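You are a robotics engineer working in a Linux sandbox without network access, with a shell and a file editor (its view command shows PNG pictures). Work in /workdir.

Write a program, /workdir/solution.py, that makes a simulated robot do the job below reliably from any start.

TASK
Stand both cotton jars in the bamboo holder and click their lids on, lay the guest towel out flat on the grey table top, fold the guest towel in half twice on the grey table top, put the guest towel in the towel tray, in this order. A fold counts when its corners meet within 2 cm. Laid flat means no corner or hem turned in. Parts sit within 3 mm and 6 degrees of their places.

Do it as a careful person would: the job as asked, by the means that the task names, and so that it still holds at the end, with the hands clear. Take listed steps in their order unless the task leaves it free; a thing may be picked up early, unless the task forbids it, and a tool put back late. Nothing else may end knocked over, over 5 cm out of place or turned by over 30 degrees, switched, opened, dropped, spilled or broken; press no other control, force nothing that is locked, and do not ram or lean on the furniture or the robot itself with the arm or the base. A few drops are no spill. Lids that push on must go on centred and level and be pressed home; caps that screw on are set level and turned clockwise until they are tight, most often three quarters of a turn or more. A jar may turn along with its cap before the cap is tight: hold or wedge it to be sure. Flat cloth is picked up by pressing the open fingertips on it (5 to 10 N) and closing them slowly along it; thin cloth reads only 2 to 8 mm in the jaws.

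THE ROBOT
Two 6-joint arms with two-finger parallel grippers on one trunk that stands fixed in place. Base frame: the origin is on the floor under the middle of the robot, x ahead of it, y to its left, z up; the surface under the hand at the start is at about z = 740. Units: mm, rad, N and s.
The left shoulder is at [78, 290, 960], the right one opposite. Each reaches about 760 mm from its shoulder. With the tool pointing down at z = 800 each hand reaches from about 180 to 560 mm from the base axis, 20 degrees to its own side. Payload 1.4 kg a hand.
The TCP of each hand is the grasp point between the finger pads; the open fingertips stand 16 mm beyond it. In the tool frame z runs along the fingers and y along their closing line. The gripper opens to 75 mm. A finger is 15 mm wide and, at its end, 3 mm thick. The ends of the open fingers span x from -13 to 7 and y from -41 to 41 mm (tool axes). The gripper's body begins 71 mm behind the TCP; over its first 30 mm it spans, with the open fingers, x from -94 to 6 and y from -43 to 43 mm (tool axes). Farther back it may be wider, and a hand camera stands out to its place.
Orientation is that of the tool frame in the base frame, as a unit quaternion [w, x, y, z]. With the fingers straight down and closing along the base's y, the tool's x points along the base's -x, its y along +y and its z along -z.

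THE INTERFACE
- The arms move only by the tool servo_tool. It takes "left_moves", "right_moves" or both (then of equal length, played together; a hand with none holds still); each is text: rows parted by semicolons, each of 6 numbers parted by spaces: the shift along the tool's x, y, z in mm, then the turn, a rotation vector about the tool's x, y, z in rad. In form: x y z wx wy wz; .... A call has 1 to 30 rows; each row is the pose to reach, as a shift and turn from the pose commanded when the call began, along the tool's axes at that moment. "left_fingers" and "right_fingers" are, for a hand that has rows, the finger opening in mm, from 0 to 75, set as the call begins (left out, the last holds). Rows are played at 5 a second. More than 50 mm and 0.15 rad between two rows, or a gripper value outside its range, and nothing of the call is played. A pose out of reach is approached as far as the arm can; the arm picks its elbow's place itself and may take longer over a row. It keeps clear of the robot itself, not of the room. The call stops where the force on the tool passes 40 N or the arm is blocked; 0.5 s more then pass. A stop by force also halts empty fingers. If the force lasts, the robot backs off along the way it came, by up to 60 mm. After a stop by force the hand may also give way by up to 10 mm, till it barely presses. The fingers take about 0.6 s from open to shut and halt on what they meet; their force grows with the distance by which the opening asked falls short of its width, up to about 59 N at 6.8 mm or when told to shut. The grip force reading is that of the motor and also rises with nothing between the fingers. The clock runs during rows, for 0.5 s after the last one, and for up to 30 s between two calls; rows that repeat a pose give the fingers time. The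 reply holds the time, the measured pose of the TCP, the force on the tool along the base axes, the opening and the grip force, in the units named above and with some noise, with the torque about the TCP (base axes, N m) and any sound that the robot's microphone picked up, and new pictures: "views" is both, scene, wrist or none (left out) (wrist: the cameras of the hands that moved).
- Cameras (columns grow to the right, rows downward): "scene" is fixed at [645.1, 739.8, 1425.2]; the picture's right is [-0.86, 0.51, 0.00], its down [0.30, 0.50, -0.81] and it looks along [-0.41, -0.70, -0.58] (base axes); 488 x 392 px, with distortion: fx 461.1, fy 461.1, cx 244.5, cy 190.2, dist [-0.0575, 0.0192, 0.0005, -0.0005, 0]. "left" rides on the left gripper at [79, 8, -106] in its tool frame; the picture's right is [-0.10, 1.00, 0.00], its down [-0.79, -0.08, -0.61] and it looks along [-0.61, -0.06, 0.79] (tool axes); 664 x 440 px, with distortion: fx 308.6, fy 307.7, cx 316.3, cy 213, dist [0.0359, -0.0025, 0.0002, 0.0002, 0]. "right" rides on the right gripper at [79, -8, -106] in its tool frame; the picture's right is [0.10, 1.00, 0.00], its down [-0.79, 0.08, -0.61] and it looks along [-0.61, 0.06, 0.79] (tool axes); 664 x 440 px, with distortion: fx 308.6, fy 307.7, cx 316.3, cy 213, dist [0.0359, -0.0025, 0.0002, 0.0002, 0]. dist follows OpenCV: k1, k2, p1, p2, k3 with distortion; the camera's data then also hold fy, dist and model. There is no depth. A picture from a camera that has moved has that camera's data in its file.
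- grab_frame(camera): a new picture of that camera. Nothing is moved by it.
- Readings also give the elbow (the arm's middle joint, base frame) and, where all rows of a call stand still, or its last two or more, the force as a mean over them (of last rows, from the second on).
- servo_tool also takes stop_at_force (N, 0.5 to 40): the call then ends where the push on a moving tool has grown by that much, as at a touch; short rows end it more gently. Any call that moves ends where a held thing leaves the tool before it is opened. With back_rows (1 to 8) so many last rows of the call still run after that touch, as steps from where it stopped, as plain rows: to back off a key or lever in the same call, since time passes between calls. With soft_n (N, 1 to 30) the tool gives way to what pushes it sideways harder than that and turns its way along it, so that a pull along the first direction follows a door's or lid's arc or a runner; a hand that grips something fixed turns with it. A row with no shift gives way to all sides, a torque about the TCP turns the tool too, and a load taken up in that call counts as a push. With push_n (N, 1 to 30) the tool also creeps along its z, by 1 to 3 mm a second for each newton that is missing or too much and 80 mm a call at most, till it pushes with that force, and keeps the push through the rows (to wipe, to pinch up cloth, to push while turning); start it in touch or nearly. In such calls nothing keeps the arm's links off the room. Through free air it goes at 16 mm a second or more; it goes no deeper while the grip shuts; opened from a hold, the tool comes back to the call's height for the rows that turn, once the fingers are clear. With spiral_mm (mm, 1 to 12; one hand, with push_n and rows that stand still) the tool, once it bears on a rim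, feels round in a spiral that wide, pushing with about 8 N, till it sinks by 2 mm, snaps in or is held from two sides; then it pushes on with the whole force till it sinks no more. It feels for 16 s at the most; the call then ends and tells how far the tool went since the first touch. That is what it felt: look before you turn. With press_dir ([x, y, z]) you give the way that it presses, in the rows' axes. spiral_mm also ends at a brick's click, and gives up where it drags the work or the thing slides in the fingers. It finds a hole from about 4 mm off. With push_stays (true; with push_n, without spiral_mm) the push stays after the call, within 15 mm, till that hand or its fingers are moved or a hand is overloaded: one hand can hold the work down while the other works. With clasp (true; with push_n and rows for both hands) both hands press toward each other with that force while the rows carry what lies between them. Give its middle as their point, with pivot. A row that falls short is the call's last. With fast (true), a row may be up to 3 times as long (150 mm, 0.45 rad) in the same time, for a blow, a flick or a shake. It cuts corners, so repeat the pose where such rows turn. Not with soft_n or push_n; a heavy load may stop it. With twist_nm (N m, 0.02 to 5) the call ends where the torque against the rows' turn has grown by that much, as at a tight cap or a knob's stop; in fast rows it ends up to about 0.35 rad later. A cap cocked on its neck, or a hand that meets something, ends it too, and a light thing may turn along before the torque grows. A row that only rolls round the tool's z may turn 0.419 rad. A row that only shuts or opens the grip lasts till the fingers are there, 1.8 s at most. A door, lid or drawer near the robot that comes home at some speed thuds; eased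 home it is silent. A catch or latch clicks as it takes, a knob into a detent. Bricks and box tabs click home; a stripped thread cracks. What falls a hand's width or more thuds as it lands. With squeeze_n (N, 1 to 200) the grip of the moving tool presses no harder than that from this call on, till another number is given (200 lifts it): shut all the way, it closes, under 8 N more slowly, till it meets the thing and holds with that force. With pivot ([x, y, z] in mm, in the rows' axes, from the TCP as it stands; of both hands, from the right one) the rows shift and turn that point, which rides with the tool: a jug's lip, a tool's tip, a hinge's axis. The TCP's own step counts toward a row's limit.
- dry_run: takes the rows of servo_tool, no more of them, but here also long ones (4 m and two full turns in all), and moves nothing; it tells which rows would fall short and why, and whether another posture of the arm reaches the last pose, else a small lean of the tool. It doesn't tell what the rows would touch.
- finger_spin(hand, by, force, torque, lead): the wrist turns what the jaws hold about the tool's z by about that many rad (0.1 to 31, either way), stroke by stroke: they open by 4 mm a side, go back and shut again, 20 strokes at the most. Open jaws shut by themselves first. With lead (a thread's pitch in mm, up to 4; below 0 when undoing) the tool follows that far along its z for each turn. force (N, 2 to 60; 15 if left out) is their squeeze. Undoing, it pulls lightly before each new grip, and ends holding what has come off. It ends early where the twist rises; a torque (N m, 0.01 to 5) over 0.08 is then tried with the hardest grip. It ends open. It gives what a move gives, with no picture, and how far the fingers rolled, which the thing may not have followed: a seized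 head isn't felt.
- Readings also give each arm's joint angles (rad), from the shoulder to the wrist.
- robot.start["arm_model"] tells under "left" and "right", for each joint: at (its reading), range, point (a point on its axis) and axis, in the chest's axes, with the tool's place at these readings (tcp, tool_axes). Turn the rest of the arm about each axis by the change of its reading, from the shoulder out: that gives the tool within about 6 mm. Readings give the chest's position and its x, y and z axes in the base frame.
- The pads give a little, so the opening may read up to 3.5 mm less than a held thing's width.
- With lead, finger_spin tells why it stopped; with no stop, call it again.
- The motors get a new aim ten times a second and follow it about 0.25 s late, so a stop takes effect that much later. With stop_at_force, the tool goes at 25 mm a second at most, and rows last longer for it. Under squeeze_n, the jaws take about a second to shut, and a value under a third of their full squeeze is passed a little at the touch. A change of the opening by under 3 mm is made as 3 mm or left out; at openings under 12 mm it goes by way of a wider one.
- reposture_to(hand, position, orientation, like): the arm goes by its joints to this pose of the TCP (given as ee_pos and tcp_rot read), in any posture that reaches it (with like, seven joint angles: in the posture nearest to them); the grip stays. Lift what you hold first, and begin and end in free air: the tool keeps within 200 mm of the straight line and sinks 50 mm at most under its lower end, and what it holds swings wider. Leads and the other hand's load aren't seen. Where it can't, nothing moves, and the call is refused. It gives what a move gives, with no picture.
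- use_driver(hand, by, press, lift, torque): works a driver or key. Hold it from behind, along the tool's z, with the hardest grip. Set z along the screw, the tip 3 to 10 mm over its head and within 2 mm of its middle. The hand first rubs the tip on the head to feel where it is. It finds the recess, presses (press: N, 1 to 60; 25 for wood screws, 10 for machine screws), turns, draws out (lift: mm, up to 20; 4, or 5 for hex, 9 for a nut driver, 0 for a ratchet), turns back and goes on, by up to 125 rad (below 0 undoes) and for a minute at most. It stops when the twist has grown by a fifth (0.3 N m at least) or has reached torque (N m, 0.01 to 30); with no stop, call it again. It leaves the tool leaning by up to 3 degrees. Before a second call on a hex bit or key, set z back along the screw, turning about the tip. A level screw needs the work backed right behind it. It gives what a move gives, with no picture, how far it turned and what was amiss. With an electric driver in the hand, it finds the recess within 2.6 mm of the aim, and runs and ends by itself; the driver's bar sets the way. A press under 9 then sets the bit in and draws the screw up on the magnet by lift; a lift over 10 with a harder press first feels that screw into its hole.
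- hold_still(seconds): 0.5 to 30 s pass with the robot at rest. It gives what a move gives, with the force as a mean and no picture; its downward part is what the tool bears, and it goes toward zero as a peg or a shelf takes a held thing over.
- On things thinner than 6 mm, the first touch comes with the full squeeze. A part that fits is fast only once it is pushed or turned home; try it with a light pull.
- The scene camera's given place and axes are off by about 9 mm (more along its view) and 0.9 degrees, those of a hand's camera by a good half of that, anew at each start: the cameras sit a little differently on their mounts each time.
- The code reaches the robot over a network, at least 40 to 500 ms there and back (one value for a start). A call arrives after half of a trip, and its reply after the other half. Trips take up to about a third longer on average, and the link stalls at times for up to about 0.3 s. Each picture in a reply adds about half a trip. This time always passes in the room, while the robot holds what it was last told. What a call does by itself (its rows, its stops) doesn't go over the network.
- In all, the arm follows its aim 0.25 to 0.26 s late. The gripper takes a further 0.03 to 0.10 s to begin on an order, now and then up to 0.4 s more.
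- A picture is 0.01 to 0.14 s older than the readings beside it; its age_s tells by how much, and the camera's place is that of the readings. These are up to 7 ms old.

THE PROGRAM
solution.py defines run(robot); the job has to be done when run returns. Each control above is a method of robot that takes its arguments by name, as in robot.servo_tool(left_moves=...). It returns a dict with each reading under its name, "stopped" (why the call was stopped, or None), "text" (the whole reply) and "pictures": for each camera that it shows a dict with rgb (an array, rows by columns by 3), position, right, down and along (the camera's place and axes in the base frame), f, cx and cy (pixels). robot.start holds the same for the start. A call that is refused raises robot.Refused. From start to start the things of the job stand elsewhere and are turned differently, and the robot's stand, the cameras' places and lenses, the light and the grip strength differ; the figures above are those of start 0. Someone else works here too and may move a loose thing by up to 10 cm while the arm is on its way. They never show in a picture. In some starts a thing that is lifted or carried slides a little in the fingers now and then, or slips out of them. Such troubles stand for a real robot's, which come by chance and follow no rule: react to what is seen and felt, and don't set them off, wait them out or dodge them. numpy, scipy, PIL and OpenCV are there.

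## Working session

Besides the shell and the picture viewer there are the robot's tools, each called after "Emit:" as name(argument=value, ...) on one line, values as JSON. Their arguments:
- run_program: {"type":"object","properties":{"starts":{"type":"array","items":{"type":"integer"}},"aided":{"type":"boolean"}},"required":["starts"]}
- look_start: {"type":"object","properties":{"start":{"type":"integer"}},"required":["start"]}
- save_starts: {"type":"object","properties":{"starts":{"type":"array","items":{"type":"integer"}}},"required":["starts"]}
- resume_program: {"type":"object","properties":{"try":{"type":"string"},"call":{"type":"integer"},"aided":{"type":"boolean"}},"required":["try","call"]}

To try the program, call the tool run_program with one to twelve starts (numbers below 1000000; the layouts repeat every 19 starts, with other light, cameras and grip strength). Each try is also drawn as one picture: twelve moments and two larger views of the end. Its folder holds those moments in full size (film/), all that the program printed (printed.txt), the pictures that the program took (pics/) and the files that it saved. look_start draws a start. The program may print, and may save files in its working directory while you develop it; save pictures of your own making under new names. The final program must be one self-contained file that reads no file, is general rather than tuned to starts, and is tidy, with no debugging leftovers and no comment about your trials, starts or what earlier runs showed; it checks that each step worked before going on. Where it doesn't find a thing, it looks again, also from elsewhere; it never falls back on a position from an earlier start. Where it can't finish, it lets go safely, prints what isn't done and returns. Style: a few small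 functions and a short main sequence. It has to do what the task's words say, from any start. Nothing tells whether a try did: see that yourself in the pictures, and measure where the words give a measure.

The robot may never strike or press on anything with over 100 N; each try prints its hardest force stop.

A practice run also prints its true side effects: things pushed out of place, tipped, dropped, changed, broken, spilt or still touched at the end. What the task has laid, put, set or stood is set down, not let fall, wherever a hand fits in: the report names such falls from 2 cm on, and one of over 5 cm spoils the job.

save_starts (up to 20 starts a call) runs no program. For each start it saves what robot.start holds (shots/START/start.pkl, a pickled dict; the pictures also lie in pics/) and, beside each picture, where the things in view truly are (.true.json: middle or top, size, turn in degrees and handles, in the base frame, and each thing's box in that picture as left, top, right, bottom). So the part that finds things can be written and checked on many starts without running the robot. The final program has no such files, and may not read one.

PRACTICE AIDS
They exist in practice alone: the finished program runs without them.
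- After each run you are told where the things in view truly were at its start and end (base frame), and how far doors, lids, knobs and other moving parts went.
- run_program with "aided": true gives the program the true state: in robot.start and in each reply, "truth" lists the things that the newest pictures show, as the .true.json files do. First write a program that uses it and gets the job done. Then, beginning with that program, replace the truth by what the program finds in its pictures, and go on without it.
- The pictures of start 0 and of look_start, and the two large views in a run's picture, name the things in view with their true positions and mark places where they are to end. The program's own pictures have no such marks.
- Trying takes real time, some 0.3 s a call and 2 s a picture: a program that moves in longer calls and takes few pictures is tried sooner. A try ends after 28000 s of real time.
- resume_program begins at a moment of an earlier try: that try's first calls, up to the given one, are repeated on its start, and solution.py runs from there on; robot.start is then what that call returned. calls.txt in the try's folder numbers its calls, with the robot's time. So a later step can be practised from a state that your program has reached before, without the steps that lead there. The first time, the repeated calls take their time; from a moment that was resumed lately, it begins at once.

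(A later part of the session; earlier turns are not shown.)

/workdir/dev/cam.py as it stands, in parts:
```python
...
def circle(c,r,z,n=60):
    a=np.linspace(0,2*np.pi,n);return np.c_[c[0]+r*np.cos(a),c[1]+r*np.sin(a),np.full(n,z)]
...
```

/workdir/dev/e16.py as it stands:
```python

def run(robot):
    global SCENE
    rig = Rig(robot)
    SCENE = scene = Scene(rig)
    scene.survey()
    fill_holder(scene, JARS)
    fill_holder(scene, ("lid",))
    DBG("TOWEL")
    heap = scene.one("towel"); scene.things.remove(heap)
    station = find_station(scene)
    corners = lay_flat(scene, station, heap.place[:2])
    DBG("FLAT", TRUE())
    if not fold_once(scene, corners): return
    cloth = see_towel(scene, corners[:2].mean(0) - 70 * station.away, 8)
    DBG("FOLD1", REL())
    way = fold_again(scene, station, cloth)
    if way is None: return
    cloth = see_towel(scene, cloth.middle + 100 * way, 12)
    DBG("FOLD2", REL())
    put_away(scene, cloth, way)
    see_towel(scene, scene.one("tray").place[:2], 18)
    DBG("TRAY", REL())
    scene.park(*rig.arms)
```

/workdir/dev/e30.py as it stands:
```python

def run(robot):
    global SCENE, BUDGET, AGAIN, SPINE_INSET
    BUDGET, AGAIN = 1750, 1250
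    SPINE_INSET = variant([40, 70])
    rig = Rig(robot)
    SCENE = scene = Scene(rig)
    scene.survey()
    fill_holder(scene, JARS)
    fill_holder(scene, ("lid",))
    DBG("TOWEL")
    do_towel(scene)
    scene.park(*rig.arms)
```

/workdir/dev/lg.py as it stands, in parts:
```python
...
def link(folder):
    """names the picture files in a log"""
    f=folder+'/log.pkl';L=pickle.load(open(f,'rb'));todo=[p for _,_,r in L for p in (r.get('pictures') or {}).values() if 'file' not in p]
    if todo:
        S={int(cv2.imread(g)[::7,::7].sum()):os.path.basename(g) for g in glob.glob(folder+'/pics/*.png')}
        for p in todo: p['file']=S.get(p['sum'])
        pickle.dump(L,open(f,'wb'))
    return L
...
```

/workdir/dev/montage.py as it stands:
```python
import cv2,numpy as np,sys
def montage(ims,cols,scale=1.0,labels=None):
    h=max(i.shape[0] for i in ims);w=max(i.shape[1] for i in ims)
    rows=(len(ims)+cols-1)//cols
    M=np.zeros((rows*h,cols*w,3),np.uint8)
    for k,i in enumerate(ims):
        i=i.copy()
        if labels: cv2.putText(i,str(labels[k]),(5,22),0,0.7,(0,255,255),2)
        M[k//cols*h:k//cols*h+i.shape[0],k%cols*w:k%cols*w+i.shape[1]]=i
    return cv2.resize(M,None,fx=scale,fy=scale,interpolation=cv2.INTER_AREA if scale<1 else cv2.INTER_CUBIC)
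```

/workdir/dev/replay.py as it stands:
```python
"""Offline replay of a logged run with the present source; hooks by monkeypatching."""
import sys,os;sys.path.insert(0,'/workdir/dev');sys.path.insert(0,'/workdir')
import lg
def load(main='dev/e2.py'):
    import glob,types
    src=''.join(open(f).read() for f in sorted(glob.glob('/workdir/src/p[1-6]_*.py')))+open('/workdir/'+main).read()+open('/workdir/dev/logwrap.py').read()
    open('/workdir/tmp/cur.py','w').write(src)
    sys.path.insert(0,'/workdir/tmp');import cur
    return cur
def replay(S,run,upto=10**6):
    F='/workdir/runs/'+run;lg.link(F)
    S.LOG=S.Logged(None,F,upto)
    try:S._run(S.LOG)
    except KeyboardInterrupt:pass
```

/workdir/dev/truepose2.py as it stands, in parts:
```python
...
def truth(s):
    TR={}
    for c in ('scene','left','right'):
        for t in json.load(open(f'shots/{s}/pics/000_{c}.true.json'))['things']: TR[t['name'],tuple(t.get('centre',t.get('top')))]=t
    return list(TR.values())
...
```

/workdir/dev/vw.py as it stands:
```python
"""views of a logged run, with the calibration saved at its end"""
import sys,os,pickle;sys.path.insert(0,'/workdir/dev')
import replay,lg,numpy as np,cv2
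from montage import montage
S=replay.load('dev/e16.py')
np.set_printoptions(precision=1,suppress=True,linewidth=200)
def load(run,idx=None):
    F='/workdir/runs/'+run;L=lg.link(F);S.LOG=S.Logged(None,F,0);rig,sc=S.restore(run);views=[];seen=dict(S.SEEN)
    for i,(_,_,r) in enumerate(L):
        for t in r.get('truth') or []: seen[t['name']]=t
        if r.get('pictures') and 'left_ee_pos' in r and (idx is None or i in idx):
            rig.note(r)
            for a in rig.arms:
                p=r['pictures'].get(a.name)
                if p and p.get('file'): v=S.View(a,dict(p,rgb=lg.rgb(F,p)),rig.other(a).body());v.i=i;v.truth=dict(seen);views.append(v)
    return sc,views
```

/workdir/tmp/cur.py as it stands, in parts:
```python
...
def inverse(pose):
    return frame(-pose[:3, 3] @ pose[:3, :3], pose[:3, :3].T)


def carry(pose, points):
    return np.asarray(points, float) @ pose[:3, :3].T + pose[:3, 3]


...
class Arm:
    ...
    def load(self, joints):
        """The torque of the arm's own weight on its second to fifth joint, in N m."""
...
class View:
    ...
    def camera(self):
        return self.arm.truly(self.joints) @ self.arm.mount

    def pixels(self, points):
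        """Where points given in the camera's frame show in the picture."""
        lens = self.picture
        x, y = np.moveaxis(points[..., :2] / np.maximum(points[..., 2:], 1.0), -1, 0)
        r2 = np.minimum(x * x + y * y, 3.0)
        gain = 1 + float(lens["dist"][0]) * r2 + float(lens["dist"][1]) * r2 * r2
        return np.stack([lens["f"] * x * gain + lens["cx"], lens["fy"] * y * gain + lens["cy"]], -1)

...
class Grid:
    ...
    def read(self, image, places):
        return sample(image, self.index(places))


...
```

```bash
cd /workdir; cat > dev/cal.py <<'E'
"""python3 dev/cal.py RUN..: fitted things against the truth, and the arms' errors"""
import sys,glob,pickle,numpy as np
np.set_printoptions(precision=1,suppress=True,linewidth=200)
for a in sys.argv[1:]:
  for d in sorted(glob.glob('/workdir/runs/'+a)):
    st=pickle.load(open(d+'/state.pkl','rb'));T=st['truth'];out=d.split('/')[-1]+' '
    for k,n in (('table','grey table top'),('holder','bamboo holder'),('tray','towel tray')):
        p=[t for t in st['things'] if t[0]==k]
        if p and n in T:
            P=p[0][1];c=T[n].get('centre',T[n].get('top'));dy=(np.degrees(np.arctan2(P[1,0],P[0,0]))-T[n]['yaw']+90)%180-90
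            out+='%s %s %.1f  '%(k,(P[:2,3]-c[:2]).round(),dy)
    print(out)
    for e,m,w in st['arms']: print('     ',np.degrees(e[:6]),e[6:9],np.degrees(e[9:12]),e[12:]*1000,m[:3,3])
E
python3 dev/cal.py '052_start*' | cut -c1-170
```

```text
052_start20 table [-8.  4.] 0.4  holder [-8.  4.] 0.2  tray [-8.  1.] 0.5  
      [-0.6  1.3 -1.   6.2  0.4 -0. ] [ 7.7 -1.3 -2.8] [ 0.1 -1.3  0. ] [ 0.8  2.1 10.6  8.9] [  86.1    9.3 -116.9]
      [ 0.2  0.3 -0.4  0.6 -0.8 -2.9] [-7.7  1.3 -3. ] [-0.1 -1.   0. ] [ 0.7  0.9  6.1 12.7] [  76.3   -7.8 -101.5]
052_start21 table [10. -0.] 0.2  holder [9. 1.] -0.1  tray [ 9. -1.] -0.1  
      [ 0.4  0.1 -0.1 -0.8  1.7  2.8] [ 5.4  0.5 -0.2] [-0.1 -0.7 -0. ] [ 0.7  0.6  9.6 35.6] [  81.3    3.7 -107.6]
      [ 0.9 -0.3 -1.1 -3.5  1.6 -4.3] [-5.4 -0.5  2.2] [ 0.3 -0.2  0. ] [ 1.1  2.9  5.7 12.5] [  84.9   -5.4 -107.6]
052_start23 table [7. 2.] 0.1  holder [7. 0.] 0.0  tray [ 8. -2.] 0.3  
      [ 0.4 -0.1 -0.3 -2.   1.3  3.5] [-5.1  2.9  1.2] [-0.1 -0.2 -0. ] [ 0.8 -0.9  9.7 33.1] [  81.1    9.7 -113.6]
      [-0.1  1.  -0.3 -0.9 -1.2 -2.7] [ 5.1 -2.9  3.3] [ 0.  -1.5 -0. ] [ 1.2  2.1  7.7 19.3] [  78.9   -8.9 -106.8]
052_start24 table [26.  4.] 1.0  holder [21.  6.] 1.3  tray [-24.   2.] 1.2  
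      [-0.8  0.1  0.  -0.3  0.3  3.9] [20.6  1.8  0.1] [-0.1 -0.6  0. ] [ 0.7  0.1  8.7 24.7] [  83.7    0.3 -106.9]
      [ 1.3  0.1 -0.5  0.6  0.5 -0.9] [-20.6  -1.8  -2.8] [-0.2 -1.4  0. ] [ 1.4  2.9 10.5 59.6] [  87.7   -6.5 -116.2]
052_start26 table [-0. -9.] -0.6  holder [  1. -10.] -0.2  tray [-5. -6.] -0.9  
      [ 0.7  0.4  0.  -2.   0.4 -0.3] [-3.6 -1.2  1.6] [-0.3 -0.8 -0. ] [ 0.5  0.5  9.6 34.6] [  72.3    8.7 -103. ]
      [ 0.5 -0.  -0.9  1.7  3.5 -2.2] [ 3.6  1.2 -3.4] [ 0.  -0.7  0. ] [ 1.1  2.5  6.3 13.6] [  77.5   -9.  -105.5]
052_start27 table [-2.  0.] -0.0  holder [-0. -0.] -0.5  tray [-3. -2.] 0.1  
      [-0.2 -0.1 -0.1  1.4 -1.1  1.8] [ 4.7  3.2 -4.6] [ 0.2 -1.2  0. ] [ 1.   0.2  7.2 27.9] [  81.4    3.8 -113.2]
      [ 0.2  0.7 -0.9 -0.4  0.4  2.1] [-4.7 -3.2 -1. ] [ 0.1 -0.7  0. ] [ 0.4  0.7  6.5 35.3] [  76.4   -4.9 -107.6]
052_start28 table [-5. -1.] -0.1  holder [-2. -1.] -0.7  tray [-6. -2.] -0.2  
      [ 0.1 -0.1  0.4  2.3 -0.3 -2.5] [ 7.2  0.  -2.5] [ 0.3 -0.9 -0. ] [ 0.9  0.   9.5 35.2] [  87.2    9.7 -110.3]
      [ 0.6  0.3  0.3 -1.5  2.4  0.2] [-7.2 -0.   1.2] [ 0.2 -1.2  0. ] [ 0.7  2.3  7.5 37.4] [  85.    -4.3 -106. ]
052_start29 table [7. 1.] 0.2  holder [5. 3.] 0.8  tray [6. 0.] 0.2  
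      [ 0.  -0.2  0.4 -2.1  0.3 -3.7] [-2.  -1.4  2.9] [-0.  -0.4 -0. ] [ 0.8  0.2  8.4 28. ] [  85.7   10.8 -105.8]
      [-0.2 -0.1 -1.4 -0.3 -0.1 -1.8] [ 2.   1.4 -3.1] [ 0.1 -1.  -0. ] [ 1.8  2.3 10.7 42.5] [  76.8   -8.7 -103.4]
052_start30 table [-7.  5.] 0.8  holder [-10.   7.] 0.7  tray [-3.  4.] 0.8  
      [ 0.  -0.   0.2  4.8  1.4 -2.3] [ 9.6  0.9 -4.6] [ 0.2 -0.7  0. ] [ 0.5  1.   8.1 27. ] [  80.3   10.4 -110.8]
      [ 0.9 -0.1 -0.3 -2.1  0.8  1.7] [-9.6 -0.9  0.1] [ 0.  -1.2  0. ] [ 1.3  3.3  7.9 37.1] [ 79.   -4.5 -94.7]
052_start31 table [-7.  0.] 0.1  holder [-8.  0.] 0.7  tray [-8. -1.] 0.1  
      [ 0.4 -0.4 -0.4  1.   1.6  4.4] [-4.3  0.3 -0.7] [-0.1  0.1 -0. ] [ 0.6  0.9  8.  43.1] [  78.1   11.2 -106.6]
      [-0.  -0.4 -0.3  2.6 -0.5 -2.2] [ 4.3 -0.3 -3.3] [-0.  -0.7 -0. ] [ 1.1  2.5  8.  49.5] [  81.    -9.4 -107.4]
052_start34 table [5. 0.] 0.1  holder [6. 1.] -0.0  tray [ 6. -0.] 0.1  
      [ 0.1  0.1 -0.2 -2.5  0.6  1.6] [-3.8  1.4  1.6] [-0.2 -0.6 -0. ] [ 0.8  0.9  6.4 17. ] [  75.     6.7 -103.4]
      [-0.1  0.1 -0.  -1.3 -0.4 -0.9] [ 3.8 -1.4  3.7] [ 0.  -0.6 -0. ] [ 1.   2.   7.2 18.9] [  83.    -3.7 -108.2]
052_start35 table [-7. -1.] 0.1  holder [-5.  0.] 0.3  tray [-5. -3.] 0.1  
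      [-0.2  0.3 -0.2  3.9 -0.7 -1.6] [ 9.9 -0.6 -2.5] [ 0.  -0.5  0. ] [ 0.3  1.2  8.7 33.7] [  80.3    3.4 -110.5]
      [ 0.7  0.4 -0.3 -1.6  2.1 -1.2] [-9.9  0.6  3.6] [-0.1 -1.1  0. ] [ 1.2  2.5  6.8 26.4] [  76.7   -8.  -111.8]
```

```bash
cd /workdir; grep "ROUND\|seen" runs/052_start21/dbg.txt | cut -c1-60 | sed -n 7,24p | tr '\n' ';'; sed -i "s#dev/e16.py#dev/e30.py#" dev/vw.py; python3 - <<'E'
import sys,re;sys.path.insert(0,'dev')
from vw import *
c=[int(m[1]) for m in re.finditer(r'\[(\d+)\] ROUND (\d+)',open('runs/052_start21/dbg.txt').read())][3]
sc,views=load('052_start21',range(c-12,c+1));ims=[];lab=[]
for v in views:
    print(v.i,v.arm.name,v.camera[:3,3],np.degrees(v.joints),v.picture.get('age_s'))
    im=v.picture['rgb'][...,::-1].copy()
    T=np.array(v.truth['guest towel']['own_corners'])+[9,0,0]
    for p in v.pixels(S.carry(S.inverse(v.camera),T)): cv2.circle(im,p.astype(int).tolist(),4,(0,0,255),-1)
    ims.append(im);lab.append('%d%s'%(v.i,v.arm.name[0]))
cv2.imwrite('tmp/v.png',montage(ims,3,0.7,lab))
L=lg.link('/workdir/runs/052_start21')
for i in range(c-9,c+1): print(i,{k:(v.count(';')+1 if 'moves' in k else v) for k,v in L[i][1].items()},L[i][2]['left_ee_pos'],L[i][2]['right_ee_pos'],L[i][2]['stopped'],[k for k in L[i][2] if k not in L[0][2]])
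E
```

```text
[114] ROUND 2 share 0.65 hem False;[124] seen 1 views [[416,-263,747],[359,-168,743],[357,106,8;[139] seen 2 views [[574,-390,771],[354,-201,743],[596,112,7;[139] ROUND 3 share 0.63 hem False;[152] seen 2 views [[372,-260,744],[490,-316,754],[526,57,76;[152] ROUND 4 share 0.63 hem False;[162] seen 1 views [[289,-86,744],[529,-58,749],[394,-151,77;[178] seen 2 views [[310,-78,745],[509,142,743],[527,-96,744;[178] ROUND 5 share 0.77 hem False;[192] seen 2 views [[512,42,753],[379,75,749],[391,-337,743];[192] ROUND 6 share 0.74 hem [[398.0, 55.0], [405.0, -342.0];[208] seen 3 views [[284,92,746],[578,76,745],[570,-313,747];[208] ROUND 7 share 0.99 hem [[284.0, 85.0], [275.0, -335.0];[221] seen 2 views [[580,90,743],[288,93,743],[284,-323,743];[221] ROUND 8 share 1.02 hem [[287.0, 88.0], [278.0, -337.0];[236] seen 2 views [[475,84,743],[487,66,755],[481,-332,759];[254] seen 2 views [[479,-218,762],[486,-235,753],[488,-222,;[277] seen 2 views [[281,-587,764],[262,-584,757],[263,-569,;139 left [ 288.3   86.4 1097. ] [43.6 31.1 56.6 78.8 89.3 -1.5] 0.038
139 right [ 264.2 -242.3 1086.6] [16.2 14.  87.7 77.5 90.   4.9] 0.023
130 {'left_moves': 16, 'right_moves': 16} [209.2, 33.7, 1067.6] [205.4, -286.1, 1060.8] None ["left joints allow a turn about the tool's z of", "right joints allow a turn about the tool's z of"]
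131 {'left_moves': 2, 'right_moves': 2} [207.2, 51.9, 1067.6] [204.1, -302.9, 1061.6] None ["left joints allow a turn about the tool's z of", "right joints allow a turn about the tool's z of"]
132 {'left_moves': 2, 'right_moves': 2} [207.5, 68.1, 1067.7] [205.4, -317.3, 1062.0] None ["left joints allow a turn about the tool's z of", "right joints allow a turn about the tool's z of"]
133 {'left_moves': 2, 'right_moves': 2} [209.3, 80.5, 1068.8] [204.8, -331.1, 1060.9] None ["left joints allow a turn about the tool's z of", "right joints allow a turn about the tool's z of"]
134 {'left_moves': 2, 'right_moves': 2} [211.4, 89.0, 1070.7] [205.1, -341.5, 1060.4] None ["left joints allow a turn about the tool's z of", "right joints allow a turn about the tool's z of"]
135 {'left_moves': 24, 'right_moves': 24} [545.2, 78.1, 763.6] [548.7, -347.8, 774.4] None ["left joints allow a turn about the tool's z of", "right joints allow a turn about the tool's z of"]
136 {'left_moves': 3, 'left_fingers': 50, 'right_moves': 3, 'right_fingers': 50} [549.6, 90.7, 769.0] [547.0, -357.2, 771.1] None ['left_mean force', 'right_mean force', "left joints allow a turn about the tool's z of", "right joints allow a turn about the tool's z of"]
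137 {'left_moves': 6, 'right_moves': 6} [548.6, 97.6, 840.1] [539.9, -363.1, 842.0] None ["left joints allow a turn about the tool's z of", "right joints allow a turn about the tool's z of"]
138 {'left_moves': 16, 'left_fingers': 75, 'right_moves': 16, 'right_fingers': 75} [357.7, 15.1, 1011.8] [342.8, -213.9, 984.4] None ['left_mean force', 'right_mean force', "left joints allow a turn about the tool's z of", "right joints allow a turn about the tool's z of"]
139 {'views': 'wrist', 'left_moves': 1, 'right_moves': 1} [357.7, 15.2, 1011.8] [342.5, -214.0, 984.5] None ['left_mean force', 'right_mean force', "left joints allow a turn about the tool's z of", "right joints allow a turn about the tool's z of"]
```

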